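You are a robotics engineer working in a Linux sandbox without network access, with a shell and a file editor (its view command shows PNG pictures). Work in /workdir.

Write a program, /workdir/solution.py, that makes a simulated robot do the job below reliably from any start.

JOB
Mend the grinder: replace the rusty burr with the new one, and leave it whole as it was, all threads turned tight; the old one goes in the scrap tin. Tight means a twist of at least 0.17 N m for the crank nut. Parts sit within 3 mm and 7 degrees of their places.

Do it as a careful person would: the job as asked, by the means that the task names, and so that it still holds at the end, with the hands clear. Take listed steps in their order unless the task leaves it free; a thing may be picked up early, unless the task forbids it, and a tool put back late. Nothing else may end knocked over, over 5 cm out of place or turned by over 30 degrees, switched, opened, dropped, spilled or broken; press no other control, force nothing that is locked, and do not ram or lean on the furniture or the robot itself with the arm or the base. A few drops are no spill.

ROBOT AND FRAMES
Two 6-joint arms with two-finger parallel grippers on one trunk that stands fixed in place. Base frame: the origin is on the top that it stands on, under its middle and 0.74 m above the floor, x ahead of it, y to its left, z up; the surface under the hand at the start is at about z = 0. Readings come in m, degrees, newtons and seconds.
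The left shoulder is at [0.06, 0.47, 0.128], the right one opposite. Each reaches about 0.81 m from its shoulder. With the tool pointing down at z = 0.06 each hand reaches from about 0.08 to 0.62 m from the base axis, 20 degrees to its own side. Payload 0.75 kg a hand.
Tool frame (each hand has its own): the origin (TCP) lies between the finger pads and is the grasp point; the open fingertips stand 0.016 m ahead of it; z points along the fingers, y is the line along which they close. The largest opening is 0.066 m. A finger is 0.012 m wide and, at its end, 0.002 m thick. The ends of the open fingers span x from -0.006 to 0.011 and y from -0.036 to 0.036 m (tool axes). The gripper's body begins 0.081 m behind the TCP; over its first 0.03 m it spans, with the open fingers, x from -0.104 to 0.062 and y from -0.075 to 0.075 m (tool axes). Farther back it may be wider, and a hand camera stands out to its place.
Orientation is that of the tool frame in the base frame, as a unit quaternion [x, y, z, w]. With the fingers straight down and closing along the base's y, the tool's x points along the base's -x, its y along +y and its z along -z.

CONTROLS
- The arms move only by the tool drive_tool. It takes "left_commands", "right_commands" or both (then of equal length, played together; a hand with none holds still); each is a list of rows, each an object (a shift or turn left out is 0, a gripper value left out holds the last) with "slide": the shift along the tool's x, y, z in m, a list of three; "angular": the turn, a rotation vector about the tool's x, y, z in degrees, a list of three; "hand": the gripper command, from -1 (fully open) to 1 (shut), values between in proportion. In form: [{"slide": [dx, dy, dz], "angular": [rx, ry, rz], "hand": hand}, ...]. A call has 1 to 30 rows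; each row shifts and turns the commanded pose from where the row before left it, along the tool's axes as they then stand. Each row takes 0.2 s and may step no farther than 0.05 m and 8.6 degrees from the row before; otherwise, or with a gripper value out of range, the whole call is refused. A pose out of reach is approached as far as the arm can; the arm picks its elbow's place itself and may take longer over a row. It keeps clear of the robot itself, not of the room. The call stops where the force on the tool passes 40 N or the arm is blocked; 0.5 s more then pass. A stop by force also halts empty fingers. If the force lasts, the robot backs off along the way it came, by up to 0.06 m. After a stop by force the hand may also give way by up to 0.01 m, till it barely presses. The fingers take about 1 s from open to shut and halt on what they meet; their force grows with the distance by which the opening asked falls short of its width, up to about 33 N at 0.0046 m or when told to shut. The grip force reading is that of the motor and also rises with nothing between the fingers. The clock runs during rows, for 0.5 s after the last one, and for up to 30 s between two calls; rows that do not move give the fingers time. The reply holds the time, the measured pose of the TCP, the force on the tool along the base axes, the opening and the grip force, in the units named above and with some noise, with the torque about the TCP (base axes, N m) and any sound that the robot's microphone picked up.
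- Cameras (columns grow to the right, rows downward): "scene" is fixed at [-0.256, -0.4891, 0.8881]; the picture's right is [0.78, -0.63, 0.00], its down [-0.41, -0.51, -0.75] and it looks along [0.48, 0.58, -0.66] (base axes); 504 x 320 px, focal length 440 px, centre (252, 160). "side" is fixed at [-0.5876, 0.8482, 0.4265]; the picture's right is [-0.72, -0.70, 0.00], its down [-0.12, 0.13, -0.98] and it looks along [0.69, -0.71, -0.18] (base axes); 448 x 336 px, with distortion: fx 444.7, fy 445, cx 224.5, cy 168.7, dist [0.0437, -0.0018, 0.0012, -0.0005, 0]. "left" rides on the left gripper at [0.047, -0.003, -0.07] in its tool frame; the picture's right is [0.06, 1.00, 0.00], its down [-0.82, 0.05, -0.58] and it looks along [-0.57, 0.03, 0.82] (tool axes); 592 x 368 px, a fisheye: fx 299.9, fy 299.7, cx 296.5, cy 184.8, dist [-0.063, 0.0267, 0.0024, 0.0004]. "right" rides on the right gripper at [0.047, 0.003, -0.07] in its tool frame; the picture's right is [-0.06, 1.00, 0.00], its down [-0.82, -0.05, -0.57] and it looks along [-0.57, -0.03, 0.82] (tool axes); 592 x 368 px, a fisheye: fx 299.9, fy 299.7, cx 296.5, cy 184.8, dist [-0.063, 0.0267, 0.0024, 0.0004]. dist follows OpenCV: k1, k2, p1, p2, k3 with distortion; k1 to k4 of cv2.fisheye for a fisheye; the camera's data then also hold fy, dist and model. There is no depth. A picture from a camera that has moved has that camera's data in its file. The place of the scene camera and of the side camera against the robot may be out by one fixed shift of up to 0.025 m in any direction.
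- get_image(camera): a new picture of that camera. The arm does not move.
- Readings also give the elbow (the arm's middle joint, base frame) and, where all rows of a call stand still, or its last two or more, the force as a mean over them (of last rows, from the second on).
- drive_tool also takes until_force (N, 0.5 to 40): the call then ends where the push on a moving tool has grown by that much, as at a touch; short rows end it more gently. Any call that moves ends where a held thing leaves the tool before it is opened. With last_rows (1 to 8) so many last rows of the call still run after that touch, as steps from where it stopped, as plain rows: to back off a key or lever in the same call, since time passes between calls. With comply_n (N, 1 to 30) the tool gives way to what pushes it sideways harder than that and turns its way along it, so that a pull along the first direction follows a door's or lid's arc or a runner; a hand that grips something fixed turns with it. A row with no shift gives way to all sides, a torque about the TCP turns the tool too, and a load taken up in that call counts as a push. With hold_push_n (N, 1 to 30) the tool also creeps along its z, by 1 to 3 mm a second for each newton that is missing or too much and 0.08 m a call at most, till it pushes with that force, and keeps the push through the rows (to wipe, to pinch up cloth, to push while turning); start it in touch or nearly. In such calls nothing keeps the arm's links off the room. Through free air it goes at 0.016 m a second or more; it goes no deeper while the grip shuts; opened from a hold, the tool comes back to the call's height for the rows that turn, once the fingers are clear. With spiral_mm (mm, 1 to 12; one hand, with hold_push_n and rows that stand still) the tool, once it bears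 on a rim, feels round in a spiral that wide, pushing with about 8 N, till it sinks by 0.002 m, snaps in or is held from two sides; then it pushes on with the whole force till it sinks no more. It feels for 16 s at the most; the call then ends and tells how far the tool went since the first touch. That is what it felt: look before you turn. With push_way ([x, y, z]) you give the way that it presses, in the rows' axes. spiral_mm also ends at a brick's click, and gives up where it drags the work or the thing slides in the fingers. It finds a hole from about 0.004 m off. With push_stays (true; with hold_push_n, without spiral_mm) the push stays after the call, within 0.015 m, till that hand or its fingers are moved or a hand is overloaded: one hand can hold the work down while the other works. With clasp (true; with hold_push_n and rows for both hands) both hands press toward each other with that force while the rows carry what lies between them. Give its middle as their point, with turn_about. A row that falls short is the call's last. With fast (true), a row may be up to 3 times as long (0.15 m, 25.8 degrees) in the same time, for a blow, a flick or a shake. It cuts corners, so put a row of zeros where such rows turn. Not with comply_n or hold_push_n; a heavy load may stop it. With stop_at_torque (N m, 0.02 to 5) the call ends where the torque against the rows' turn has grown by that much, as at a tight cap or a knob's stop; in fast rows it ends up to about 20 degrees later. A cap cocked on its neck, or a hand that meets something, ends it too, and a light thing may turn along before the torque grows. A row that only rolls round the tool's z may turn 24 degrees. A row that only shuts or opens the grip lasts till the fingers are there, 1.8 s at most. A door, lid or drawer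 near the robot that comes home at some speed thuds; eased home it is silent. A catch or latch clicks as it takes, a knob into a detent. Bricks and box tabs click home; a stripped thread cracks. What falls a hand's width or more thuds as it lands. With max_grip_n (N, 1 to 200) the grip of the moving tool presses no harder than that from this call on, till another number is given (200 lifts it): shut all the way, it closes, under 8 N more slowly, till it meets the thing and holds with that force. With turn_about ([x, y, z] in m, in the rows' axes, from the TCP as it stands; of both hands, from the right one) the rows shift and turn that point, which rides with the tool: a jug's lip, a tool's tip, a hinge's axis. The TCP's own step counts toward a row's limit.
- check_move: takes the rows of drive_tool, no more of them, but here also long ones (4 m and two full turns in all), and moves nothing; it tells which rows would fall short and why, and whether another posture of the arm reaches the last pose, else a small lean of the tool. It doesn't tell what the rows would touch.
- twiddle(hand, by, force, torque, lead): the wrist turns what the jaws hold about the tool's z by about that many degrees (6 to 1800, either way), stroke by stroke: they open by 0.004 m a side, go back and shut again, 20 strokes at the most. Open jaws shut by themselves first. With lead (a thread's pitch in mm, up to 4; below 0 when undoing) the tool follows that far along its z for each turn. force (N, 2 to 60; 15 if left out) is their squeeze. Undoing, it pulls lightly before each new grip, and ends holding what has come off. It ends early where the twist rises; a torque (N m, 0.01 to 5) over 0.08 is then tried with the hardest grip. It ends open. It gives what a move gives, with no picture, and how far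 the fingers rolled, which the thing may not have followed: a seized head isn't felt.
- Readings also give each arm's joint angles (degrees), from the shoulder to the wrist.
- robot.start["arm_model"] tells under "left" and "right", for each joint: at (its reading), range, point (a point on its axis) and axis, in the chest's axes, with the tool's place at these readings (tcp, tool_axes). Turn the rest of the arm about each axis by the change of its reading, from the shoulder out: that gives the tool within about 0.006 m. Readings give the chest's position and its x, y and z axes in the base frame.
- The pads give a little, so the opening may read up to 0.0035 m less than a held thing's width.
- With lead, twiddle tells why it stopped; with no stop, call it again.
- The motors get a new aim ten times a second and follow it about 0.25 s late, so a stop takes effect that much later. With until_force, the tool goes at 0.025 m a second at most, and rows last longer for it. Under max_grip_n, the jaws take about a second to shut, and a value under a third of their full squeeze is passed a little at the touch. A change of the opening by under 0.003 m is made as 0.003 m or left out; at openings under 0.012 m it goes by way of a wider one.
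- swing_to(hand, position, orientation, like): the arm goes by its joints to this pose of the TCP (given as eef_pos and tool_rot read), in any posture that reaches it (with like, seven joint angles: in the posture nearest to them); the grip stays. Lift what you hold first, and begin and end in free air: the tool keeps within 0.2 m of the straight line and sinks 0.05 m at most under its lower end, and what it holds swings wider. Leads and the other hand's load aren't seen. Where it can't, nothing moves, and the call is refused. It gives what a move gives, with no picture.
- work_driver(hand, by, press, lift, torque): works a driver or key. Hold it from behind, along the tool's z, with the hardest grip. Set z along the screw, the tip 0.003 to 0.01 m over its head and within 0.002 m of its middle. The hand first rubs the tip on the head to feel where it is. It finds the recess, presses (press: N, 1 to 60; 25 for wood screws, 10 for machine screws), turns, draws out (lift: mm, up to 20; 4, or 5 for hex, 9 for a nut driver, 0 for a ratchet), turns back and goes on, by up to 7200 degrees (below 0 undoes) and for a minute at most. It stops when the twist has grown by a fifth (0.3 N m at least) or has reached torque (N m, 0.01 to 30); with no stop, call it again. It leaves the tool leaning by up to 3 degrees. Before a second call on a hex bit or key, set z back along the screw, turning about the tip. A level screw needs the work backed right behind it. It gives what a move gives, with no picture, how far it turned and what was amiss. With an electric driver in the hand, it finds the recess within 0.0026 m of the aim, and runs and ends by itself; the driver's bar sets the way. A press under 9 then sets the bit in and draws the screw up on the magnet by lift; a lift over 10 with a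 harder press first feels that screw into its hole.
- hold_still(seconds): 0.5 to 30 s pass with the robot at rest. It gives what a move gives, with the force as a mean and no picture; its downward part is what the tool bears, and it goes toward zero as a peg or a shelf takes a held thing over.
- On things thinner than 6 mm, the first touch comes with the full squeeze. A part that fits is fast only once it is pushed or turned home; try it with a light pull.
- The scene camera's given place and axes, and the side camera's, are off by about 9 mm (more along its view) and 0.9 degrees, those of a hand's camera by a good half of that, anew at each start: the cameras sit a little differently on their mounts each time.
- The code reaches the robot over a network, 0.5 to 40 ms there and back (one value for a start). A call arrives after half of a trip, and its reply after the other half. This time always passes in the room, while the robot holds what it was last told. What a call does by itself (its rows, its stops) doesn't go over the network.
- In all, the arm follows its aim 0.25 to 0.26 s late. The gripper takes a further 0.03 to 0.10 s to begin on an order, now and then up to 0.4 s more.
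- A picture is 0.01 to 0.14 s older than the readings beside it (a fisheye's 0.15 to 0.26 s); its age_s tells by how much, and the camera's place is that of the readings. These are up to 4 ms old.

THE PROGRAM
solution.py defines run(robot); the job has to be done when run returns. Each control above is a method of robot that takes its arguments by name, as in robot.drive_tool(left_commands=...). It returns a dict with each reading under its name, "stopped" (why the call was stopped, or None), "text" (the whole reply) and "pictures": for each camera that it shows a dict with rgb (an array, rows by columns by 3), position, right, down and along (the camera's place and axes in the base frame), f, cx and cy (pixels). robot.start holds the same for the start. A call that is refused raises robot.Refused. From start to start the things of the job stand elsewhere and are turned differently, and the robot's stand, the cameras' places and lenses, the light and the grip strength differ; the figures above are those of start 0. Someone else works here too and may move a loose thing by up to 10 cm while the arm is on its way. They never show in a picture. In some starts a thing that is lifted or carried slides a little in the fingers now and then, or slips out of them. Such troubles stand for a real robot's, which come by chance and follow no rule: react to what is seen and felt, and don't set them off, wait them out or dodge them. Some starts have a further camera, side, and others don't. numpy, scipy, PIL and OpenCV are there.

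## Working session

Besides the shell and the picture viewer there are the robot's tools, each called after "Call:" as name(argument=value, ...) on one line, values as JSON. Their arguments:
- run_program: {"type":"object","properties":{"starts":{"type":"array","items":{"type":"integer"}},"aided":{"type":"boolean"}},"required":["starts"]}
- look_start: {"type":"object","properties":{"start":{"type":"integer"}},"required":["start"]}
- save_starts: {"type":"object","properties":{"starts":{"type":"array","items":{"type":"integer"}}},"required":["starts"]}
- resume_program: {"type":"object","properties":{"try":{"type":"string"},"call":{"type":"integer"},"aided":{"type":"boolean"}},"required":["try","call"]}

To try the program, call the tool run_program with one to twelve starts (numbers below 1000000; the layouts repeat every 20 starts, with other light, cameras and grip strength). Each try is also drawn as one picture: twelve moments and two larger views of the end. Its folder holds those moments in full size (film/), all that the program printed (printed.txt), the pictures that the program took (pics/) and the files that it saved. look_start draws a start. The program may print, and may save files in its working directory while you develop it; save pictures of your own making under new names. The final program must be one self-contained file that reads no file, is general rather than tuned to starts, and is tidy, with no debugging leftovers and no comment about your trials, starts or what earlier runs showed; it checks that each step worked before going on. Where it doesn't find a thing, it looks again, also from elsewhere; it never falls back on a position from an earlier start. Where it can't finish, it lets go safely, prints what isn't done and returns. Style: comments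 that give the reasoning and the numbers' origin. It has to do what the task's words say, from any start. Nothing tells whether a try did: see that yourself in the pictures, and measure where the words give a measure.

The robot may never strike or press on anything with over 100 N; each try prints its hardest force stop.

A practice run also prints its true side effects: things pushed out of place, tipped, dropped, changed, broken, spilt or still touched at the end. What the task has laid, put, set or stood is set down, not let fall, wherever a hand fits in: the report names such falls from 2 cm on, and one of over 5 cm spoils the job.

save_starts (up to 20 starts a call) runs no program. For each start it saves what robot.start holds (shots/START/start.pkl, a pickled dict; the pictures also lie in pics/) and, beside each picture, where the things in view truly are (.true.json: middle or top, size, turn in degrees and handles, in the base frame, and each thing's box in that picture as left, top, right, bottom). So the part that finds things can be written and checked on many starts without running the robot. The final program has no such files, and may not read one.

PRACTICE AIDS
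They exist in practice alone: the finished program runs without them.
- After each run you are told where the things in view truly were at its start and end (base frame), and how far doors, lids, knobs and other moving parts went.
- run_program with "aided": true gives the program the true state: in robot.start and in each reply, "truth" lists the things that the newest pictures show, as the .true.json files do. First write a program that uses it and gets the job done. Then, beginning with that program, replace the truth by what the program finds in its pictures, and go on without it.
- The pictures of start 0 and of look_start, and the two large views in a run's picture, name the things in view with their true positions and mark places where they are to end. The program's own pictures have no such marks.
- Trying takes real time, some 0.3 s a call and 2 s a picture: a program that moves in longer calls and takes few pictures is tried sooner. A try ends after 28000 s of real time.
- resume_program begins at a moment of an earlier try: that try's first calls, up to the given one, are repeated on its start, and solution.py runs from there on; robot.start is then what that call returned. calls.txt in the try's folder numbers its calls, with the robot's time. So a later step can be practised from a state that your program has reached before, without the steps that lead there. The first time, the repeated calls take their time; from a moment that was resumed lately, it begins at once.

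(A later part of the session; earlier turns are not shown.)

```bash
cd /workdir; cat src/e_room.py; sed -n 1,200p src/f_scene.py
```

```text
# ---------------------------------------------------------------- finding things

def table_grid(cell):
    x, y = np.meshgrid(np.arange(-0.15, 0.75, cell), np.arange(-0.7, 0.7, cell), indexing="ij")
    return np.dstack([x, y, 0 * x])


def disc(radius, cell):
    n = math.ceil(radius / cell)
    return np.hypot(*np.mgrid[-n:n + 1, -n:n + 1]) * cell


def places_of(view, blob, height, count=6):
    """Places at which the picture, seen as a map at some height, shows a blob."""
    cell = max(2 * MM, blob.outer / 12)
    grid = table_grid(cell) + height * UP
    like, shown = (np.float32(a) for a in view.match(blob.stuff, grid))
    r = disc(2.1 * blob.outer, cell)

    def mean(inner, outer):
        mask = (r >= inner) & (r <= outer)
        mask = np.float32(mask / mask.sum())
        return cv2.filter2D(like, -1, mask) / np.maximum(cv2.filter2D(shown, -1, mask), 0.7)

    score = mean(blob.inner, blob.outer) - 1.5 * mean(1.6 * blob.outer, 2.1 * blob.outer)
    for _ in range(count):
        i, j = np.unravel_index(score.argmax(), score.shape)
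        if score[i, j] < 0.15:
            return
        score[np.linalg.norm(grid - grid[i, j], axis=2) < 1.5 * blob.outer] = 0
        yield grid[i, j]


def guesses(view, thing, blob, place, level):
    """For each way a thing can rest on a level, the turns that lay its outline best round its
    blob, seen toward place. From one turn tried to the next it moves by about 7 pixels."""
    eye = view.T[:3, 3]
    pixel = np.linalg.norm(place - eye) / view.focal[0]
    extent = np.linalg.norm(thing.hull - blob.centre, axis=1).max()
    step = np.clip(7 * pixel / extent, 4 * DEG, 20 * DEG)
    for rest in thing.rests:
        height = apply(thing.lying(level * UP, rest), blob.centre)[2]
        at = eye + (place - eye) * (height - eye[2]) / (place[2] - eye[2])
        period = thing.period if abs(rest[2, 2]) > 0.99 else 2 * math.pi
        poses = [pose(at, rot(yaw * UP) @ rest) @ pose(-blob.centre)
                 for yaw in np.linspace(0, period, 1 + int(period / step), endpoint=False)]
        scores = np.array([best_shift(view, outline(view, thing.solids, inv(view.T) @ T),
                                      (4 * MM + 0.1 * extent) / pixel)[1] for T in poses])
        peaks = scores * (scores >= np.maximum(np.roll(scores, 1), np.roll(scores, -1)))
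        yield from (poses[i] for i in np.argsort(-peaks)[:3] if peaks[i] > 0)


def identify(view, thing, poses, others=()):
    """The best fit from any of the poses: resting as guessed, or leaning on something."""
    def refit(T, tilt=0.6, **options):
        return measure(view, thing, T, (8, 8, 3, tilt, tilt, 10), others,
                       about=inv(T) @ pose(thing.centre(T)), **options)

    fits = sorted((refit(T, shift=18) for T in poses), key=evidence, reverse=True)
    fits = [found for found in fits[:3] if found.count]
    if not fits or len(thing.rests) == 1:
        return fits[0] if fits else NO_FIT
    fits = [refit(turned(view, thing, found.T, others))
            if thing.marks and abs(found.T[2, 2]) > 0.9 else found for found in fits]
    best = max(fits, key=evidence)
    leaning = max((refit(found.T, 15) for found in fits), key=evidence)
    return leaning if evidence(leaning) > 1.15 * evidence(best) else best


def turned(view, part, T, others):
    """A ring fits nearly as well at any turn. So its marks, the ears or the bar, are turned till
    those of their edges that a turn shifts meet the most contrast. In doubt the turn stays."""
    T, steps = inv(view.T) @ T, np.arange(-2, 3)[:, None]
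    hiding = ([(solid, T) for solid in part.solids if solid not in part.marks]
              + [(solid, inv(view.T) @ P) for other, P in others for solid in other.solids])

    def contrast(pixels, across):
        rgb = sample(view.rgb, pixels[:, None] + steps * across[:, None])
        return np.linalg.norm(rgb[:, 2:] - rgb[:, :-2], axis=2).max(1) / (rgb.mean((1, 2)) + 20)

    def score(turn):
        edge = outline(view, part.marks, T @ upright(0, 0, 0, turn), hiding, spacing=3)
        if not len(edge.pixels):
            return 0.5 * (turn == 0)
        along = edge.normals[:, ::-1] * (1, -1)
        shifted = normals_of(view, edge.points, np.cross(T[:3, 2], edge.points - T[:3, 3]))[1]
        gain = np.clip(contrast(edge.pixels, edge.normals) - contrast(edge.pixels, along), -0.5, 0.5)
        return gain @ np.abs((shifted * along).sum(1)) + 0.5 * (turn == 0)

    return view.T @ T @ upright(0, 0, 0, max(np.arange(-90, 90, 3) * DEG, key=score))


def measure(view, thing, guess, spread, others=(), solids=None, about=None, **options):
    """Fits a thing near the pose guess; others are (thing, pose) pairs that may hide it."""
    eye = inv(view.T)
    hiding = [(solid, eye @ T) for other, T in others for solid in other.solids]
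    spread = np.array(spread) * np.repeat([MM, DEG], 3)
    found = fit(view, lambda T: outline(view, solids or thing.solids, T, hiding, spacing=4),
                eye @ guess, spread, thing.middle if about is None else about, **options)
    trace(view, thing, solids or thing.solids, hiding, guess, found)  #D
    return found._replace(T=view.T @ found.T)


def evidence(found):
    """Edge points that bear a fit out, less half as many as do not."""
    return found.count * (1.5 - 0.5 / max(found.share, 0.01))


# ---------------------------------------------------------------- where there is room

class Room:
    """Maps of the table: the heights of what stands on it, and where it was seen to be bare."""

    CELL = 5 * MM
    # Room kept round obstacles, sideways and above: at the least, and by choice.
    MARGINS = ((7 * MM, 3 * MM), (25 * MM, 18 * MM))

    def __init__(self, shoulders):
        self.grid = table_grid(self.CELL)
        # A mast stands in the middle, and each arm on a low eight-sided plate.
        self.robot = np.float32(self.within((0, 0), 0.06))
        sides = np.array([toward(angle * DEG) for angle in range(0, 360, 45)]).T
        for shoulder in shoulders:
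            plate = ((self.grid - shoulder) @ sides).max(2) < 0.102
            self.robot += 0.012 * plate + 0.14 * self.within(shoulder, 0.065)
        # Till the leaflet is found, its height may be met anywhere.
        self.leaflet = np.full_like(self.robot, 0.265)

    def within(self, place, radius):
        return np.linalg.norm(self.grid[..., :2] - place[:2], axis=2) < radius

    def cells(self, points):
        cells = np.round((points[..., :2] - self.grid[0, 0, :2]) / self.CELL).astype(int)
        return np.clip(cells, 0, np.array(self.robot.shape) - 1)

    def at(self, chart, points):
        cells = self.cells(points)
        return chart[cells[..., 0], cells[..., 1]]

    def heights(self, things):
        heights = np.maximum(self.robot, self.leaflet)
        for thing in things:
            for solid in thing.solids:
                points, layer = apply(thing.T, solid.hull), np.zeros_like(heights)
                cv2.fillConvexPoly(layer, cv2.convexHull(np.int32(self.cells(points)[:, ::-1])),
                                   float(points[:, 2].max()))
                heights = np.maximum(heights, layer)
        return heights

    def floors(self, things):
        """For each of the margins, the height that any point of the hand has to stay above."""
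        heights = self.heights(things)
        return [cv2.dilate(np.where(heights > TIN_FLOOR + 3 * MM, heights + above, -1).astype(np.float32),
                           np.uint8(disc(beside, self.CELL) <= beside + MM))
                for beside, above in self.MARGINS]

    def depths(self, floors, hand, T, points):
        """How far the tool at T has to rise to clear each floor; the forearm counts too."""
        wrist, elbow = hand.links(T)
        side = 0.03 * toward(hand.bearing(wrist) + math.pi / 2)
        arm = np.linspace(wrist, elbow, 16) - 0.035 * UP
        points = np.vstack([apply(T, points), arm, arm + side, arm - side])
        return np.array([(self.at(floor, points) - points[:, 2]).max() for floor in floors])

    def bare(self, view):
        """Where a picture shows the table top, and which cells it shows at all."""
        like, shown = view.match("table", self.grid)
        return cv2.medianBlur(np.float32(like), 3) > 0.5, shown

    def find_leaflet(self, views, near):
        """The leaflet is an easel 0.42 m wide: find its foot line, with table before it and
        paper behind it. From there it rises to 0.265 m within 0.09 m and is 0.195 m deep."""
        table = np.any([self.bare(view)[0] for view in views], 0)
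        paper = np.any([view.match("steel", self.grid)[0] > 0.5 for view in views], 0) & ~table
        chart = np.float32(paper) - table
        x, y = np.mgrid[-45:46, -45:46] * self.CELL
        best = (0.3, None, None)
        for yaw in np.arange(-60, 61, 2) * DEG:
            depth, along = x * math.cos(yaw) + y * math.sin(yaw), y * math.cos(yaw) - x * math.sin(yaw)
            mask = np.sign(depth) * (np.abs(depth) < 0.03) * (np.abs(along) < 0.21)
            score = cv2.filter2D(chart, -1, np.float32(mask / np.abs(mask).sum()),
                                 borderType=cv2.BORDER_CONSTANT) * self.within(near, 0.33)
            if score.max() > best[0]:
                best = (score.max(), self.grid.reshape(-1, 3)[score.argmax()], yaw)
        _, foot, yaw = best
        say("leaflet", best[0], foot, yaw and yaw / DEG)  #D
        if foot is None:
            return False
        depth, along = (self.grid - foot) @ toward(yaw), (self.grid - foot) @ toward(yaw + math.pi / 2)
        self.leaflet = np.float32(np.clip(depth * 0.265 / 0.09, 0.01, 0.265)
                                  * ((depth > -5 * MM) & (depth < 0.2) & (np.abs(along) < 0.22)))
        return True

    def route(self, floors, hand, goal, points):
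        """The shortest way to goal: straight or bowed to a side, and lifted over what is below.
        A load is raised before it goes across, so that it is never swung toward a thing."""
        start, best = hand.T, (math.inf, None)
        line = goal[:3, 3] - start[:3, 3]
        turn = abs(hand.roll_at(goal) - hand.roll_at(start))
        shares = np.linspace(0, 1, 3 + int(max(np.linalg.norm(line) / 0.012, turn / (5 * DEG))))
        straight = [hand.between(start, goal, share) for share in shares]
        aside = toward(math.atan2(line[1], line[0]) + math.pi / 2)
        for bow in (0, 0.06, -0.06, 0.12, -0.12, 0.2, -0.2):
            poses = [pose(bow * math.sin(math.pi * s) * aside) @ T for s, T in zip(shares, straight)]
            least, wanted = np.array([self.depths(floors, hand, T, points) for T in poses]).T
            lowest = np.array([apply(T, points)[:, 2].min() for T in poses])
            least, wanted = np.maximum(least, -lowest), np.maximum(wanted, 0.018 - lowest)
            most = np.array([hand.headroom(T) for T in poses])
            lifts = taut(shares, np.clip(wanted, 0, 0.3))
            if hand.load:
                level = np.array([T[2, 3] for T in poses])
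                lifts = np.maximum.accumulate((level + lifts)[::-1])[::-1] - level
            lifts = np.minimum(lifts, most)
            poses = [raised(T, lift) for T, lift in zip(poses, lifts)]
            if (least > lifts).any():
                continue
            poses.append(goal)
            places = np.array([T[:3, 3] for T in [start] + poses])
            cost = (np.linalg.norm(np.diff(places, axis=0), axis=1).sum() + abs(bow)
                    + 10 * np.clip(wanted - lifts, 0, 0.03).max())
            best = min(best, (cost, poses), key=lambda option: option[0])
        return best[1]


def taut(x, y):
    """The heights of a string pulled tight over the points (x, y)."""
    corners = []
    for point in zip(x, y):
        while len(corners) > 1:
            (x0, y0), (x1, y1) = corners[-2:]
            if (y1 - y0) * (point[0] - x0) > (point[1] - y0) * (x1 - x0):
                break
            corners.pop()
        corners.append(point)
    return np.interp(x, *zip(*corners))


# ---------------------------------------------------------------- what is where

class Scene:
    """Knows where the things are, moves the hands among them and looks at them."""

    def __init__(self, robot):
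        self.hands = [Hand(robot, "left"), Hand(robot, "right")]
        self.room = Room([hand.shoulder for hand in self.hands])
        self.body, self.tin = body(), tin()
        self.nut, self.crank, self.hopper = nut(), crank(), hopper()
        self.old, self.new = burr("rusty burr", "rust", "rust"), burr("new burr", "steel", "mirror")
        self.everything = [self.body, self.tin, self.nut, self.crank, self.hopper, self.old, self.new]
        # How unsure the joint offsets of both arms are, and the grinder's x, y and turn.
        self.doubt = np.diag(np.r_[np.tile([0.6, 0.7, 0.9, 2.5, 2.5, 2.5], 2) * DEG,
                                   0.05, 0.05, 10 * DEG] ** 2)

    def things(self, *but):
        held = [hand.load for hand in self.hands]
        return [thing for thing in self.everything
                if thing.T is not None and thing not in held and thing not in but]

    def over(self, below, place, reach):
        return below.T is not None and (np.abs(apply(inv(below.T), place)[:2]) < reach).all()

    def mounted(self, thing):
        return thing is self.body or (thing.T is not None and tilt_of(thing.T) < 30 * DEG and
                                      self.over(self.body, apply(thing.T, thing.foot * UP), 0.03))

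    def in_tin(self, place):
        return self.over(self.tin, place, (0.062, 0.052))

    def grinder(self):
        return [thing for thing in self.things() if self.mounted(thing)]

    def misfit(self, part):
        """Shift and turn of a part against its place in the grinder."""
        about = pose(part.foot * UP)
        error = gap(about, inv(self.body.T) @ part.T @ about)
        error[5] = wrap(error[5], part.period) if part.period else 0
        return error

    def lies(self, part):
        """Seated means within the task's 3 mm and 7 degrees. A part that is right down has
        been centred by its seat, so its height is what counts."""
        if self.mounted(part):
            error = np.abs(self.misfit(part))
            near = (error[:3] < (4 * MM, 4 * MM, 2.5 * MM)).all() and np.linalg.norm(error[3:]) < 6.2 * DEG
            return "seat" if near else "grinder"
        if not self.in_tin(part.centre()):
            return "table"
        inside = np.abs(apply(inv(self.tin.T), part.points())[:, :2]) < (0.066, 0.056)
        return "tin" if inside.all() and part.centre()[2] < TIN_FLOOR + 0.03 else "brim"

    # ------------------------------------------------------------ moving about

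    def shape(self, hand):
        points = hand_points(hand.width)
        return np.vstack([points, hand.load.points(hand.held)]) if hand.load else points

    def travel(self, hand, goal):
        """One arm moves at a time, while the other waits over its own side of the table."""
        for other in self.hands:
            if other is not hand:
                self.rest(other)
        self.go(hand, goal)

    def go(self, hand, goal):
        route = self.room.route(self.room.floors(self.things()), hand, goal, self.shape(hand))
        if route is None:
            raise Setback(f"the {hand.side} hand has no clear way to {np.round(goal[:3, 3], 2)}")
        if not hand.load:
            route = route[:-2:2] + route[-2:]
        hand.line(*route, step=0.015 if hand.load else 0.027)

    def rest(self, hand):
        place = (0.28, hand.shoulder[1], 0.32)
        if np.linalg.norm(hand.T[:3, 3] - place) > 0.05:
            self.go(hand, pose(place, downward(0)))

    def viewpoint(self, hand, target, distance, heading=None):
        """A pose that shows target just under the fingertips, 22 degrees from the tool's z."""
        heading = hand.bearing(target) if heading is None else heading
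        floors, shape = self.room.floors(self.things()), self.shape(hand)
        heights = self.room.heights([thing for thing in self.things()
                                     if np.linalg.norm((thing.centre() - target)[:2]) > 0.03])
        options = []
        for turn, lean, further in itertools.product((0, 25, -25, 50, -50, 90, -90),
                                                     (0, 10, 20, 30), (1, 1.25, 1.6)):
            R = downward(heading + turn * DEG, lean * DEG)
            eye = target - distance * further * R @ (-math.sin(22 * DEG), 0, math.cos(22 * DEG))
            T, sight = pose(eye - R @ hand.eye[:3, 3], R), np.linspace(eye, target, 30)[:-3]
            cost = abs(turn) / 60 + lean / 30 + 2 * (further - 1) + hand.strain(T)
            if (cost < math.inf and hand.headroom(T) > 0
                    and self.room.depths(floors, hand, T, shape)[1] < 0):
                hidden = self.leaflet_found and (self.room.at(heights, sight) > sight[:, 2]).any()
                options.append((cost + 3 * hidden, T))
        return min(options, key=lambda option: option[0])[1] if options else None

    def look_at(self, hand, target, distance, heading=None):
        T = self.viewpoint(hand, target, distance, heading)
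        if T is None:
            return None
        if np.linalg.norm(gap(hand.T, T) * (1, 1, 1, 0.1, 0.1, 0.1)) > 0.015:
            self.travel(hand, T)
        return hand.look()

    def nearest(self, place):
        busy = [hand for hand in self.hands if hand.load]
        return busy[0] if busy else min(
            self.hands, key=lambda hand: np.linalg.norm(hand.shoulder[:2] - place[:2]))

    # ------------------------------------------------------------ measuring

    def around(self, place, *but):
        """What may hide a thing at place."""
        return ([(thing, thing.T) for thing in self.things(*but) if thing.seen
                 and np.linalg.norm((thing.centre() - place)[:2]) < 0.2]
                + [(hand.load, hand.T @ hand.held) for hand in self.hands
                   if hand.load and hand.load not in but])

    def calibrate(self, hand, view, found):
        """The grinder stands upright and fast, so its picture tells how far the joints' readings
        are off. A Kalman step; the offsets drift a little with posture and load."""
        mine = slice(0, 6) if hand is self.hands[0] else slice(6, 12)
        in_camera, about = inv(view.T) @ found.T @ self.body.middle, self.body.middle

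        def error(x):
            camera = hand.fk(hand.q + x[mine])[0] @ hand.eye
            return gap(about, inv(upright(x[12], x[13], 0, x[14])) @ camera @ in_camera)

        P = self.doubt
        P[mine, mine] += np.eye(6) * (0.1 * DEG) ** 2
        noise = (inv(found.info + np.eye(6))
                 + np.diag(np.repeat([0.1 * MM, 0.1 * DEG], 3) ** 2))
        x = before = np.r_[self.hands[0].offset, self.hands[1].offset, self.body.T[:2, 3],
                           yaw_of(self.body.T)]
        say("  calibrate", hand.side, mmdeg(error(x)), round(found.share, 2), found.count)  #D
        for _ in range(3):
            J = np.array([error(x + 1e-6 * unit) - error(x) for unit in np.eye(15)]).T / 1e-6
            gain = P @ J.T @ inv(J @ P @ J.T + noise)
            x = before - gain @ (error(x) + J @ (before - x))
        self.doubt = P - gain @ J @ P
        hand.offset = x[mine]
        self.hands[0].offset, self.hands[1].offset = x[:6], x[6:12]
        shift = upright(x[12], x[13], 0, x[14]) @ inv(self.body.T)
        for thing in self.grinder():
            thing.T = shift @ thing.T
        view.T = hand.T @ hand.eye

    def sight(self, hand, view):
        """Corrects a hand by the grinder, if the picture shows enough of it."""
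        whole = [self.body] + [self.hopper] * (self.hopper in self.things() and self.hopper.seen
                                               and self.lies(self.hopper) == "seat")
        solids = [solid for thing in whole for solid in thing.solids]
        others = self.around(self.body.T[:3, 3], *whole)
        if not self.hopper.seen:
            others.append((self.hopper, self.body.T))
        for options in ({"reaches": (6, 4, 3, 2, 2)}, {"shift": 24}):
            found = measure(view, self.body, self.body.T, (4, 4, 4, 1.5, 1.5, 1.5), others, solids,
                            **options)
            if found.sure and found.count > 60:
                self.calibrate(hand, view, found)
                return True
        return False

    def face_grinder(self, hand, heading=None):
        """A close picture of the grinder, by which the hand has been corrected."""
        heading = hand.bearing(self.body.T[:3, 3]) if heading is None else heading
        for turn, distance in ((0, 0.22), (0, 0.28), (30, 0.25), (-30, 0.25)):
            view = self.look_at(hand, self.body.T[:3, 3] + 0.11 * UP, distance, heading + turn * DEG)
            if view and self.sight(hand, view):
                return view
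        raise Setback("the grinder is not to be seen where it stood")

    def sighting(self, view, thing):
        """The best fit of a thing on the table or in the tin: as it was, else anyhow."""
        heights, eye = self.room.heights([self.body]), view.T[:3, 3]

        def in_sight(place):
            sight = np.linspace(place, eye, 60)
            return (np.linalg.norm(place - eye) < 0.6
                    and (self.room.at(heights, sight) < sight[:, 2] + 0.03).all())

        def level(place):
            return TIN_FLOOR * (thing is not self.tin and self.in_tin(place))

        best = NO_FIT
        if thing.T is not None and not self.mounted(thing):
            place = thing.centre()
            guess = thing.lying(place * (1, 1, 0) + level(place) * UP, thing.T[:3, :3])
            best = identify(view, thing, [guess], self.around(place, thing))
        say("    known", thing.name, round(best.share, 2), best.count)  #D
        for blob in thing.blobs:
            if best.sure and best.share > 0.8:
                break
            for place in filter(in_sight, places_of(view, blob, blob.centre[2] - thing.foot)):
                found = identify(view, thing, guesses(view, thing, blob, place, level(place)),
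                                 self.around(place, thing))
```

```bash
cd /workdir; sed -n 200,400p src/f_scene.py
```

```text
                                 self.around(place, thing))
                say("    blob", place, round(found.share, 2), found.count, round(tilt_of(found.T) / DEG))  #D
                if found.sure and evidence(found) > 1.15 * evidence(best) * best.sure:
                    best = found
        return best if best.sure else NO_FIT

    def spot(self, view, thing):
        found = self.sighting(view, thing)
        if found.count:
            self.note(thing, found.T)
        return found.count > 0

    def note(self, thing, T):
        """A thing that seems to lie nearly flat does lie flat."""
        T = thing.alike(T)
        lean = np.cross(T[:3, 2], UP) * np.sign(T[2, 2])
        if np.linalg.norm(lean) < 5 * DEG:
            T = pose(thing.centre(T), rot(lean) @ T[:3, :3]) @ inv(thing.middle)
        thing.T, thing.seen = T, True
        say("  note", thing.name, versus(thing))  #D

    def spot_mounted(self, view, part):
        """Finds a part on the grinder: in its seat, or stuck on the way there."""
        others, best = self.around(self.body.T[:3, 3], part), NO_FIT
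        about = pose(part.pad * UP)

        def refit(T):
            return measure(view, part, T, (0.6, 0.6, 3, 2, 2, 8), others, about=about)

        for height in [0] + part.gates + [THREAD] * (part is self.nut):
            turns = range(0, 360, 20) if height and part is self.crank else [0]
            # Till the nut clamps it, the crank hangs to its knob's side by 4 degrees.
            for turn, droop in itertools.product(turns, [0, 4][:1 + (part is self.crank)]):
                found = refit(self.body.T @ upright(0, 0, height, turn * DEG) @ about
                              @ pose(R=rot([droop * DEG, 0, 0])) @ inv(about))
                # A burr that is right down has its ears in their slots.
                if found.count and part.marks and (height or part is self.hopper):
                    found = refit(turned(view, part, found.T, others))
                best = max(best, found, key=lambda f: f.share * f.sure)
            if best.share > 0.7:
                break
        if best.sure:
            part.T, part.seen = part.alike(best.T), True
            say("  mounted", part.name, mmdeg(self.misfit(part)), round(best.share, 2), versus(part))  #D
        return best.sure

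    def weigh(self, hand, view):
        """Measures how the part sits in the fingers. They centre it between them and keep it
        parallel to them, but it may slide or swing along the pads, or have rolled as they shut."""
        part, best = hand.load, NO_FIT
        others, pad = self.around(hand.T[:3, 3], part), hand.T @ pose(PAD)

        def refit(T, spread=(3, 1, 3, 1, 4, 3)):
            return measure(view, part, T, spread, others, about=inv(T) @ pad)

        for swing in (0, 8, -8, 18, -18):
            found = refit(pad @ pose(R=rot([0, swing * DEG, 0])) @ inv(pad) @ hand.T @ hand.held)
            if found.count and part.marks:
                found = refit(turned(view, part, found.T, others))
            best = max(best, found, key=lambda f: f.share * f.sure)
            if best.share > 0.75:
                break
        # A dark part shows poorly before the dark hopper. A clearer measure holds good then,
        # unless this picture speaks against it: a slip by 1.5 mm costs a share of 0.2 or more.
        if (best.share < hand.clearest - 0.15
                and refit(hand.T @ hand.held, [0.02] * 6).share > max(0.5, best.share - 0.14)):
            say("  weigh", part.name, "[] as before", round(best.share, 2))  #D
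            return True
        if best.sure:
            held = inv(hand.T) @ best.T
            say("  weigh", part.name, mmdeg(gap(hand.held @ pose(part.pad * UP), held @ pose(part.pad * UP))), round(best.share, 2), best.count)  #D
            hand.held, hand.clearest = held, best.share
        return best.sure

    # ------------------------------------------------------------ searching

    def lookouts(self, near):
        """Pictures of the table, beginning at the place near and going farther and farther."""
        places = [np.array([x, y, 0.0]) for x in (0.12, 0.27, 0.42) for y in np.linspace(-0.4, 0.4, 6)]
        places.sort(key=lambda place: np.linalg.norm(place[:2] - near[:2]))
        first = near * (1, 1, 0)
        for place, turn, distance in ([(first, 0, 0.25), (first, 50, 0.33)]
                                      + [(place, 0, 0.38) for place in places]):
            hand = self.nearest(place)
            if self.room.at(self.room.leaflet * self.leaflet_found, place) < 0.1:
                view = self.look_at(hand, place, distance, hand.bearing(place) + turn * DEG)
                if view:
                    yield view

    def confirm(self, hand, thing):
        """A close look, which tells a thing from a chance likeness to it."""
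        place = thing.centre()
        heading = heading_of(hand.T) if abs(hand.roll_at(hand.T)) < 1 else None
        view = self.look_at(hand, place, 0.115 + 0.7 * thing.size, heading)
        found = self.sighting(view, thing) if view else NO_FIT
        if evidence(found) > 30:
            self.note(thing, found.T)
        return evidence(found) > 30

    def locate(self, thing, hand=None):
        """Looks for a thing where it was last, then round about."""
        near = self.body.T[:3, 3] if thing.T is None else thing.centre()
        hand, thing.seen = hand or self.nearest(near), False
        if self.over(self.body, near, 0.11) and near[2] > 0.09:
            heading = heading_of(hand.T) if abs(hand.roll_at(hand.T)) < 1 else hand.bearing(near)
            # That it is not right in its seat is believed only after looks from three sides.
            for turn in (0, 40, -40):
                view = self.face_grinder(hand, heading + turn * DEG)
                if self.spot_mounted(view, thing) and self.lies(thing) == "seat":
                    break
            if thing.seen:
                return
        elif thing.T is not None and self.confirm(hand, thing):
            return
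        for view in self.lookouts(near):
            if self.spot(view, thing) and self.confirm(self.nearest(thing.centre()), thing):
                return
        raise Trouble(f"the {thing.name} is not to be found")

    def find_grinder(self, hand):
        """Finds the whole grinder with a hand whose readings may still be off by degrees."""
        solids = self.body.solids + self.hopper.solids + self.crank.solids
        side, blob = np.sign(hand.shoulder[1]), self.body.blobs[0]
        places = [(x, side * y, 0.1) for y in (0.05, 0.2, -0.1, 0.35) for x in (0.25, 0.15, 0.38)]
        if self.body.T is not None:
            places = [self.body.T[:3, 3] + 0.1 * UP] + places
        for place in places:
            view = self.look_at(hand, np.array(place), 0.32)
            for x, y, _ in places_of(view, blob, blob.centre[2]) if view else ():
                found = max((measure(view, self.body, upright(x, y, 0, yaw * DEG),
                                     (15, 15, 15, 4, 4, 10), (), solids,
                                     reaches=(16, 12, 9, 6, 4, 3, 2, 2))
                             for yaw in range(0, 360, 30)), key=lambda f: f.share * f.count)
                if found.sure and found.count > 100:
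                    if self.body.T is None:
                        for thing in (self.body, self.nut, self.crank, self.hopper, self.old):
                            thing.T, thing.seen = upright(*found.T[:2, 3], 0, yaw_of(found.T)), True
                    self.calibrate(hand, view, found)
                    return True
        return False

    def survey(self):
        """Each hand is corrected by the grinder from three sides and then maps its half."""
        self.leaflet_found, views = False, []
        hands = sorted(self.hands, key=lambda hand: abs(hand.T[1, 3]))
        for hand in hands:
            if not self.find_grinder(hand):
                raise Trouble(f"the {hand.side} hand does not find the grinder")
            place = self.body.T[:3, 3]
            for turn in (-40, 40):
                view = self.look_at(hand, place + 0.1 * UP, 0.28, hand.bearing(place) + turn * DEG)
                if view and self.sight(hand, view):
                    views.append(view)
            for out, heading in ((0.05, 0), (0.2, 0)):
                view = self.look_at(hand, place + (0.05, out * np.sign(hand.shoulder[1]), 0), 0.38, heading)
                if view:
                    views.append(view)
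        self.leaflet_found = self.room.find_leaflet(views, self.body.T[:3, 3])
        if not self.leaflet_found:
            raise Trouble("the leaflet is not to be found, so it cannot be kept clear of")
        # From here on the grinder is the fixed point that the hands are corrected by.
        self.doubt[12:], self.doubt[:, 12:] = 0, 0
        say("survey", versus(self.body), [hand.offset / DEG for hand in self.hands])  #D
        for thing in (self.tin, self.new):
            found = max((self.sighting(view, thing) for view in views), key=evidence)
            if evidence(found) > 40:
                self.note(thing, found.T)
            else:
                self.locate(thing)
```

```bash
cd /workdir; cat src/g_job.py
```

```text
# ---------------------------------------------------------------- the job

PITCH = 1 * MM
THREAD = 6 * MM
STROKE = 160 * DEG
NUT_OPEN = 0.036
TIGHT = 0.17
TRIES = 12
# A hole is found from about 1 mm off, so two rings of tries cover 3 mm; some are turned as well.
PECKS = [(0, 0, 0)] + [(*radius * MM * toward(angle * DEG)[:2], turn * (-1) ** i * DEG)
                       for radius, first, turn in ((1.2, 0, 0), (1.2, 60, 2), (2.3, 30, 0), (2.3, 90, 4))
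                       for i, angle in enumerate(range(first, first + 360, 120))]


# A hand and a grip for a part, and where they take it next.
Way = namedtuple("Way", "cost hand grip to")


class Job(Scene):
    """Takes the parts from place to place."""

    tight = False

    # ------------------------------------------------------------ choosing grips and places

    def effort(self, floors, hand, grip, P, lift):
        """How awkward it is for the open hand to stand round a part at P and to rise by lift."""
        T = P @ grip.T
        if T[2, 2] > -0.3:
            return math.inf
        strain = max(hand.strain(T), hand.strain(raised(T, lift)))
        if strain == math.inf:
            return strain
        least, wanted = self.room.depths(floors, hand, T, hand_points(opening(grip.width)))
        return math.inf if least > 0 else strain + slant(-T[2, 2]) + 25 * np.clip(wanted, 0, 0.04)

    def floors_at(self, part, where):
        """What the hand has to keep above; the grips are made to clear the grinder itself."""
        return self.room.floors(self.things(part, *self.grinder() * (where == "seat")))

    def best_goal(self, floors, hand, part, grip, where):
        """Of the poses in its "seat" or in the "tin" that would do for a part, the handiest."""
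        if where == "tin":
            (laying, cost), lift = part.laying(grip, 0.2), 0.05
            poses = [part.lying(self.tin.T[:3, 3] * (1, 1, 0) + TIN_FLOOR * UP,
                                rot(yaw * DEG * UP) @ laying) for yaw in range(0, 360, 30)]
        else:
            cost, lift = 0, part.clear + 4 * MM
            step = 2 * math.pi if part is self.hopper else part.period or 15 * DEG
            poses = [self.body.T @ upright(0, 0, 0, yaw) for yaw in np.arange(0, 6.2, step)]
        return min(((cost + self.effort(floors, hand, grip, P, lift), P) for P in poses),
                   key=lambda option: option[0])

    def ways(self, part, where):
        """All ways on for a part, the cheapest first, but for what it costs to take it up.
        A stop on the table counts 3, and the more the less upright the part then lies."""
        rescues = [] if self.mounted(part) else part.rescues
        direct = {"table": [], "seat": part.grips, "tin": part.grips + rescues}[where]
        ways, floors = [], self.floors_at(part, where)
        for hand, grip in itertools.product(self.hands, direct):
            cost = self.best_goal(floors, hand, part, grip, where)[0]
            ways.append(Way(grip.cost + cost, hand, grip, where))
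        for grip in part.grips + rescues:
            cost = 3 + grip.cost + 2 * part.laying(grip)[1]
            ways += [Way(cost, hand, grip, "table") for hand in self.hands]
        return sorted((way for way in ways if way.cost < 25), key=lambda way: way.cost)

    def price(self, floors, way, part, P, lift=0.03):
        """What a way costs in all with the part at P. Only a part that stands upright is taken
        exactly enough to go straight to its seat."""
        if way.to == "seat" and tilt_of(P) > 20 * DEG or part.clearance(way.grip, P[2:3, :3]) < 0:
            return math.inf
        return way.cost + self.effort(floors, way.hand, way.grip, P, lift)

    def plan(self, part, where, failures):
        """The best way for a part, and the place on the table that it needs, if any."""
        floors, lift = self.floors_at(part, "table"), 0.03
        if self.mounted(part):
            floors, lift = self.floors_at(part, "seat"), part.clear + 4 * MM - self.misfit(part)[2]
        options = [way._replace(cost=self.price(floors, way, part, part.T, lift) + 0.4 * (
            failures[way.hand] + 2 * failures[way.hand, id(way.grip)]))
            for way in self.ways(part, where)]
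        roomless = Counter()
        for way in sorted(options, key=lambda way: way.cost):
            if way.cost == math.inf or way.to == "table" and roomless[way.hand] > 2:
                continue
            say("plan", part.name, where, way.hand.side, round(way.cost, 2), "turn", round(heading_of(way.grip.T) / DEG), "lean", round(180 - tilt_of(way.grip.T) / DEG), way.to, round(tilt_of(part.laying(way.grip)[0]) / DEG))  #D
            if way.to != "table":
                return way, None
            spare = self.parking(way.hand, part, way.grip, where)
            if spare is not None:
                return way, spare
            roomless[way.hand] += 1
        raise Trouble(f"neither hand can move the {part.name} from where it lies")

    def spaces(self, hand, part, grip, where):
        """Poses on the table with room round them from which a part can go on, the best first."""
        floors, laying = self.room.floors(self.things(part)), part.laying(grip)[0]
        taken = self.room.heights(self.things(part)) > 0
        if part is not self.new and not self.mounted(self.new):
            taken |= self.room.within(self.new.centre(), 0.06)
        space = cv2.distanceTransform(np.uint8(~taken), cv2.DIST_L2, 5) * Room.CELL
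        options, facing = [], heading_of(pose(R=laying) @ grip.T)
        for place in self.room.grid[::4, ::4].reshape(-1, 3):
            away = np.linalg.norm(place - self.body.T[:3, 3])
            if away > 0.55 or place[0] < 0.06 or self.room.at(space, place) < 0.04:
                continue
            for turn in range(-90, 91, 30):
                P = part.lying(place, rot((hand.bearing(place) + turn * DEG - facing) * UP) @ laying)
                free = self.room.at(space, part.points(P)).min()
                cost = 3 * away + 20 * max(0, 0.07 - free) + hand.strain(P @ grip.T)
                if free > 0.025 and cost < math.inf:
                    options.append((cost, P))
        ways, best = self.ways(part, "seat" if where == "table" else where), []
        for cost, P in sorted(options, key=lambda option: option[0]):
            cost += self.effort(floors, hand, grip, P, 0.08) - hand.strain(P @ grip.T)
            onward = 30.0
            for way in ways if cost < math.inf else ():
                if way.cost >= onward:
                    break
                onward = min(onward, self.price(floors, way, part, P))
            if cost < math.inf:
                best.append((cost + onward, P))
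            if len(best) == 200:
                break
        return sorted(best, key=lambda option: option[0])

    def parking(self, hand, part, grip, where):
        """One of the best spaces that is seen to be bare, or None. A load would hide it."""
        options = self.spaces(hand, part, grip, where)
        for _ in range(5):
            if not options:
                break
            least, best = options[0]
            view = None if hand.load else self.look_at(hand, part.centre(best), 0.3)
            if view is None:
                return best
            bare, shown = self.room.bare(view)
            doubtful, covered = (cv2.blur(np.float32(chart), (9, 9)) for chart in (~bare, shown & ~bare))
            for cost, P in options:
                if cost < least + 0.6 and self.room.at(doubtful, part.points(P)).max() < 0.1:
                    say("parking", part.name, part.centre(P), round(heading_of(P @ grip.T) / DEG), round(least, 2), round(cost, 2))  #D
                    return P
            options = [(cost, P) for cost, P in options[1:]
                       if self.room.at(covered, part.points(P)).max() < 0.1]
        return None

    # ------------------------------------------------------------ taking

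    def backed(self, T, distance):
        """The way out from a grip: straight up, or along the fingers where they lean much."""
        return pose(distance * (UP if T[2, 2] < -0.9 else -T[:3, 2])) @ T

    def reach_for(self, hand, part, grip):
        """Brings the open fingers round a part, looking twice on the way."""
        hand.jaws(OPEN)
        if self.mounted(part):
            self.face_grinder(hand, heading_of(part.T @ grip.T))
            T = self.upright_on_shaft(part) @ grip.T
            self.travel(hand, raised(T, min(0.022, hand.headroom(T))))
            self.sight(hand, hand.look())
        else:
            T, floors = part.T @ grip.T, self.room.floors(self.things())
            views = [self.backed(T, up) @ pose((back, 0, 0)) for back, up in
                     ((0.04, 0.075), (0, 0.075), (0, 0.11), (0, 0.05))]
            self.travel(hand, min(views, key=lambda V: hand.strain(V) == math.inf or
                                  self.room.depths(floors, hand, V, self.shape(hand))[0] > -5 * MM))
            hand.line(self.backed(self.aim(hand, part, grip), 0.03))
            T = self.aim(hand, part, grip)
            hand.line(self.backed(T, 0.025))
        if opening(grip.width) < OPEN:
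            hand.jaws(opening(grip.width))
        hand.line(self.backed(T, 3 * MM), step=0.007)
        hand.settle(T, within=0.7 * MM, height=1.2)
        say("  at grip", mmdeg(gap(T, hand.T)))  #D

    def aim(self, hand, part, grip):
        """Where the tool has to go for a grip, by a new picture."""
        before, part.seen = part.T @ grip.T, False
        if not self.spot(hand.look(), part):
            raise Setback(f"the {part.name} is not where it was")
        if np.linalg.norm(gap(before, part.T @ grip.T) * np.repeat([1, 0.07], 3)) > 0.025:
            part.seen = False
            raise Setback(f"the {part.name} does not lie as it did")
        return part.T @ grip.T

    def upright_on_shaft(self, part):
        error = self.misfit(part)
        if self.lies(part) == "seat":
            error[:3] = 0
        return upright(*(self.body.T @ pose(error[:3]))[:3, 3], yaw_of(part.T))

    def lift(self, hand):
        """Straight up till the part is off the shaft or the table; then a look at it."""
        part = hand.load
        P = hand.T @ hand.held
        on_shaft = self.over(self.body, apply(P, part.foot * UP), 0.03)
        rise = part.clear + 8 * MM - P[2, 3] if on_shaft else 0.02 - part.points(P)[:, 2].min()
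        if rise > 0:
            T = raised(hand.T, min(rise, hand.headroom(hand.T)))
            hand.line(T, step=0.005)
            hand.settle(T, within=1.5 * MM, tries=3)
        if not self.weigh(hand, hand.look()):
            say("  not weighed")  #D

    # ------------------------------------------------------------ putting

    def height(self, hand, T):
        return hand.T[2, 3] - T[2, 3]

    def release(self, hand):
        hand.relax()
        hand.let_go()
        hand.line(self.backed(hand.T, min(0.03, hand.headroom(hand.T))), step=0.006)

    def set_down(self, hand, goal):
        """Lowers the part till the arm stops following its command."""
        part = hand.load
        self.travel(hand, raised(goal @ inv(hand.held), 0.035))
        view = hand.look()
        self.weigh(hand, view)
        if self.in_tin(part.centre(goal)):
            if not self.spot(view, self.tin):
                self.locate(self.tin)
            if not self.over(self.tin, part.centre(goal), 0.012):
                raise Setback("the tin has been moved")
        self.lower(hand, goal @ inv(hand.held), 10 * MM)
        self.creep(hand, goal @ inv(hand.held), 2 * MM, -12 * MM)
        say("  down", mmdeg(gap(goal @ inv(hand.held), hand.T)), hand.force)  #D
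        self.release(hand)

    def park(self, hand, where, spare=None):
        """Sets the load down at the spare place; at a new one if it has swung in the fingers."""
        part = hand.load
        if spare is None or part.clearance(hand.grip, spare[2:3, :3]) < -4 * MM:
            spare = self.parking(hand, part, hand.grip, where)
        if spare is None:
            raise Trouble(f"there is no room on the table for the {part.name}")
        self.set_down(hand, spare)

    def lower(self, hand, T, height):
        if self.height(hand, T) > height + 2 * MM:
            hand.settle(raised(T, self.height(hand, T)), within=1.2 * MM, tries=3)
            hand.line(raised(T, height), step=0.005)

    def creep(self, hand, T, touch, lowest):
        """Sinks toward T's axis till the height lowest, or till the part bears on something, as
        it may near the height touch. The arm then trails, and pushes 0.5 N for each millimetre.
        From the touch on it is not steered, so that a chamfer can lead it."""
        behind, height = 0, self.height(hand, T)
        while height > lowest and behind < (6 * MM if height < touch + 4 * MM else 15 * MM):
            drop = MM if 0 < height - touch < 4.5 * MM and not behind else 2 * MM
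            sunk = hand.sink(drop, T if height > touch + 1.5 * MM else None)
            behind, height = 0 if sunk > 0.5 * drop else behind + drop - sunk, height - sunk
            say("    creep", mmdeg(gap(T, hand.T)), round(behind / MM, 1), hand.force)  #D
        return height

    def enter(self, hand, goal, touch, lowest, enough):
        """Creeps past the height touch. A part that lands on a rim sticks there, as the wrist is
        too soft to drag it; so it is lifted and tried a little aside. Tells where it went in."""
        for x, y, turn in PECKS:
            aim = pose((x, y, 0)) @ goal @ upright(0, 0, 0, turn)
            T = aim @ inv(hand.held)
            if x or y:
                say("    peck", x / MM, y / MM, turn / DEG)  #D
                up = raised(T, touch + 12 * MM)
                hand.line(raised(up, min(0, hand.headroom(up))), step=0.005, touching=True)
            self.lower(hand, T, touch + 8 * MM)
            height = self.creep(hand, T, touch, lowest)
            if height < enough:
                return aim
            if height > touch + 5 * MM:
                break
        raise Setback(f"the {hand.load.name} does not go on")

    def insert(self, hand, goal):
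        """Threads the part onto the shaft and takes it down as far as it goes without turning."""
        part, T = hand.load, goal @ inv(hand.held)
        hover = raised(T, part.clear + 14 * MM)
        self.travel(hand, raised(hover, min(0, hand.headroom(hover))))
        self.lower(hand, T, part.gates[0] + 14 * MM)
        view = hand.look()
        self.sight(hand, view)
        if not self.weigh(hand, view):
            raise Setback(f"the {part.name} is not to be made out in the fingers")
        say("  over gate", mmdeg(gap(goal @ inv(hand.held), hand.T)), versus(part, hand))  #D
        for gate in part.gates:
            goal = self.enter(hand, goal, gate, gate - 3.5 * MM, gate - 3.5 * MM)
        seat = THREAD if part is self.nut else 0
        self.enter(hand, goal, seat, seat - 4 * MM, seat + 3 * MM)
        say("  home", mmdeg(gap(goal @ inv(hand.held), hand.T)), versus(part, hand))  #D

    # ------------------------------------------------------------ the nut

    def centre_on_nut(self, hand, left):
        """The pads hold the nut from 4 mm under to 7 mm over the planned height."""
        place = apply(self.body.T, self.nut.grips[0].T[:3, 3] + (left + MM) * UP)
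        hand.settle(pose(place, downward(heading_of(hand.T))), within=1.1 * MM, tries=5)

    def new_bite(self, hand, roll, left):
        """Opens, rolls the wrist back and shuts again on the nut, left above its seat."""
        hand.relax()
        hand.let_go(NUT_OPEN)
        if np.abs(apply(inv(self.body.T), hand.T[:3, 3])[:2]).max() > 3.5 * MM:
            self.centre_on_nut(hand, left)
        hand.roll(roll)
        for higher in (0, 2 * MM, -2 * MM):
            self.centre_on_nut(hand, left + higher)
            hand.jaws(0)
            say("  bite at", round(left / MM, 1), apply(inv(self.body.T), hand.T[:3, 3]) * 1000, hand.width)  #D
            if abs(hand.width - self.nut.grips[0].width) < 1.6 * MM:
                return
            hand.jaws(NUT_OPEN)
        raise Setback("the fingers do not find the nut on the shaft")

    def stroke(self, hand, to, **options):
        """Turns the nut; tells how far that raised it, and whether the twist ended the stroke."""
        start = hand.q[5]
        stopped = hand.roll(to, **options)
        say("  stroke", round(start / DEG), round(hand.q[5] / DEG), hand.twist, hand.width)  #D
        return PITCH * (hand.q[5] - start) / (2 * math.pi), stopped

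    def unscrew(self, hand, grip):
        """A short wrench to break the nut loose, then long strokes till a light pull lifts it.
        On a nut that is still fast the fingers would walk off, so the twist ends a long stroke."""
        part, self.tight = self.nut, False
        left, roll, fast = max(0, self.misfit(part)[2]), hand.command[5], True
        part.seen = False
        for _ in range(14):
            self.new_bite(hand, roll, min(left, THREAD))
            if fast:
                self.stroke(hand, roll + 24 * DEG, step=6 * DEG)
            rise, fast = self.stroke(hand, STROKE, step=12 * DEG, stop_at_torque=0.12)
            left += rise
            if left > THREAD:
                before = hand.T[2, 3]
                hand.line(raised(hand.T, 9 * MM), step=0.003, touching=True)
                say("  pull", (hand.T[2, 3] - before) * 1000, hand.force)  #D
                if hand.T[2, 3] - before > 4 * MM:
                    part.T = hand.T @ inv(grip.T)
                    return hand.take(part, grip)
            roll = 0 if fast else -STROKE
        raise Setback("the nut does not come off")

    def screw_on(self, hand, left):
        """Strokes till the twist rises, then the last few degrees by feel."""
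        idle, self.nut.seen = [], False
        for _ in range(14):
            rise, stopped = self.stroke(hand, -STROKE, step=8 * DEG, stop_at_torque=0.1)
            left = max(0, left + rise)
            if not stopped:
                idle.append(hand.twist)
            elif left < 2 * PITCH and self.tighten(hand, np.median(idle or [0.13])):
                self.tight = True
                return self.release(hand)
            self.new_bite(hand, STROKE, left)
        raise Setback("the nut does not come tight")

    def tighten(self, hand, idle):
        """Small steps from rest, till the twist beyond the wrist's idle friction is half as much
        again as TIGHT, or as far over it as the fingers can hold. Each bite is short, since they
        walk off a nut that no longer turns."""
        best = 0
        for bite in range(3):
            self.new_bite(hand, (8 - 8 * bite) * DEG, 0)
            twists = [0]
            for _ in range(10):
                hand.roll(hand.command[5] - 2 * DEG)
                twists.append(hand.twist - idle)
                best = max(best, np.mean(twists[-2:]))
                if best > 1.5 * TIGHT:
                    say("  tight", idle, np.array(twists), hand.width)  #D
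                    return True
            say("  not tight", idle, np.array(twists), hand.width)  #D
        return best > 1.25 * TIGHT

    # ------------------------------------------------------------ the steps

    def done(self, part, where):
        return self.lies(part) == where and (self.tight or part is not self.nut or where != "seat")

    def fetch(self, hand, part, grip, where):
        """Takes a part up; but a nut that is wanted on and has its thread is turned home."""
        self.reach_for(hand, part, grip)
        if part is not self.nut or not self.mounted(part):
            hand.take(part, grip)
        elif where == "seat" and self.misfit(part)[2] < THREAD - PITCH:
            left = max(0, self.misfit(part)[2])
            self.new_bite(hand, STROKE, left)
            self.screw_on(hand, left)
        else:
            self.unscrew(hand, grip)

    def deliver(self, hand, where):
        """Takes the load to its "seat" or to the "tin"; onto the table, if its grip is unfit."""
        part = hand.load
        cost, goal = self.best_goal(self.floors_at(part, where), hand, part, hand.grip, where)
        if cost == math.inf:
            self.park(hand, where)
        elif where == "tin":
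            self.set_down(hand, goal)
        else:
            self.insert(hand, goal)
            if part is self.nut:
                self.screw_on(hand, THREAD)
            else:
                self.release(hand)

    def bring(self, part, where):
        """Takes a part to the "table", the "tin" or its "seat", and sees that it is there.
        A delivery that fails is tried once more; then the part is put down and taken anew."""
        hand, way, failures, deliveries = None, None, Counter(), 0
        part.seen &= self.mounted(part)
        for _ in range(TRIES):
            try:
                spare = None
                if not (hand and hand.load):
                    if not part.seen:
                        self.locate(part, hand)
                    if self.done(part, where):
                        return
                    if where == "tin":
                        self.locate(self.tin)
                    way, spare = self.plan(part, where, failures)
                    hand, deliveries = way.hand, 0 if spare is not None else 2
                    self.fetch(hand, part, way.grip, where)
                if hand.load:
                    self.lift(hand)
                    deliveries -= 1
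                    if deliveries < 0:
                        self.park(hand, where, spare)
                    else:
                        self.deliver(hand, where)
            except Setback as setback:
                print(f"Trying again: {setback}.")
                say("SETBACK", setback)  #D
                if way:
                    failures.update([hand, (hand, id(way.grip))])
                if hand and not hand.load:
                    with contextlib.suppress(Setback):
                        self.release(hand)
        raise Trouble(f"the {part.name} could not be brought to the {where}")

    def inspect(self):
        """The nut can jog the parts under it as it clamps them; then they are put on anew."""
        stack = [self.hopper, self.crank, self.nut]
        for attempt in range(3):
            for part in stack:
                self.locate(part, self.nearest(self.body.T[:3, 3]))
            good = list(itertools.takewhile(lambda part: self.done(part, "seat"), stack))
            if good == stack:
                return self.bring(self.old, "tin")
            if attempt == 2:
                raise Trouble(f"the {stack[len(good)].name} does not stay in its place")
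            for part in stack[:len(good):-1]:
                self.bring(part, "table")
            for part in stack[len(good):]:
                self.bring(part, "seat")

    def steps(self):
        return [("find the grinder, the new burr and the tin", self.survey),
                ("take the crank nut off", lambda: self.bring(self.nut, "table")),
                ("take the crank off", lambda: self.bring(self.crank, "table")),
                ("take the hopper off", lambda: self.bring(self.hopper, "table")),
                ("put the rusty burr in the tin", lambda: self.bring(self.old, "tin")),
                ("seat the new burr", lambda: self.bring(self.new, "seat")),
                ("put the hopper back", lambda: self.bring(self.hopper, "seat")),
                ("put the crank back", lambda: self.bring(self.crank, "seat")),
                ("screw the crank nut tight", lambda: self.bring(self.nut, "seat")),
                ("see that all is in its place", self.inspect)]

    def leave(self):
        """Whatever is still held goes onto the table, or else onto what is below it, and the
        hands go clear."""
        for hand, last in itertools.product(self.hands, (False, False, True)):
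            try:
                if hand.load and last:
                    self.creep(hand, hand.T, -hand.T[2, 3], -hand.T[2, 3])
                    self.release(hand)
                elif hand.load:
                    self.lift(hand)
                    self.park(hand, "table")
                self.rest(hand)
            except (Trouble, hand.robot.Refused) as trouble:
                print(f"The {hand.side} hand is not clear yet: {trouble}.")


def run(robot):
    robot = recorded(robot)  #D
    job = Job(robot)  #F
    job, first = resumed(lambda: Job(robot))  #D
    steps = job.steps()
    del steps[:first]  #D
    try:
        while steps:
            say("=====", steps[0][0]); checkpoint(job, 10 - len(steps))  #D
            steps[0][1]()
            steps.pop(0)
    except (Trouble, robot.Refused) as trouble:
        print(f"Stopped: {trouble}. Not done: {'; '.join(name for name, _ in steps)}.")
        say("STOPPED", trouble)  #D
    job.leave()
    say("END", len(steps), robot.last["t"])  #D
```

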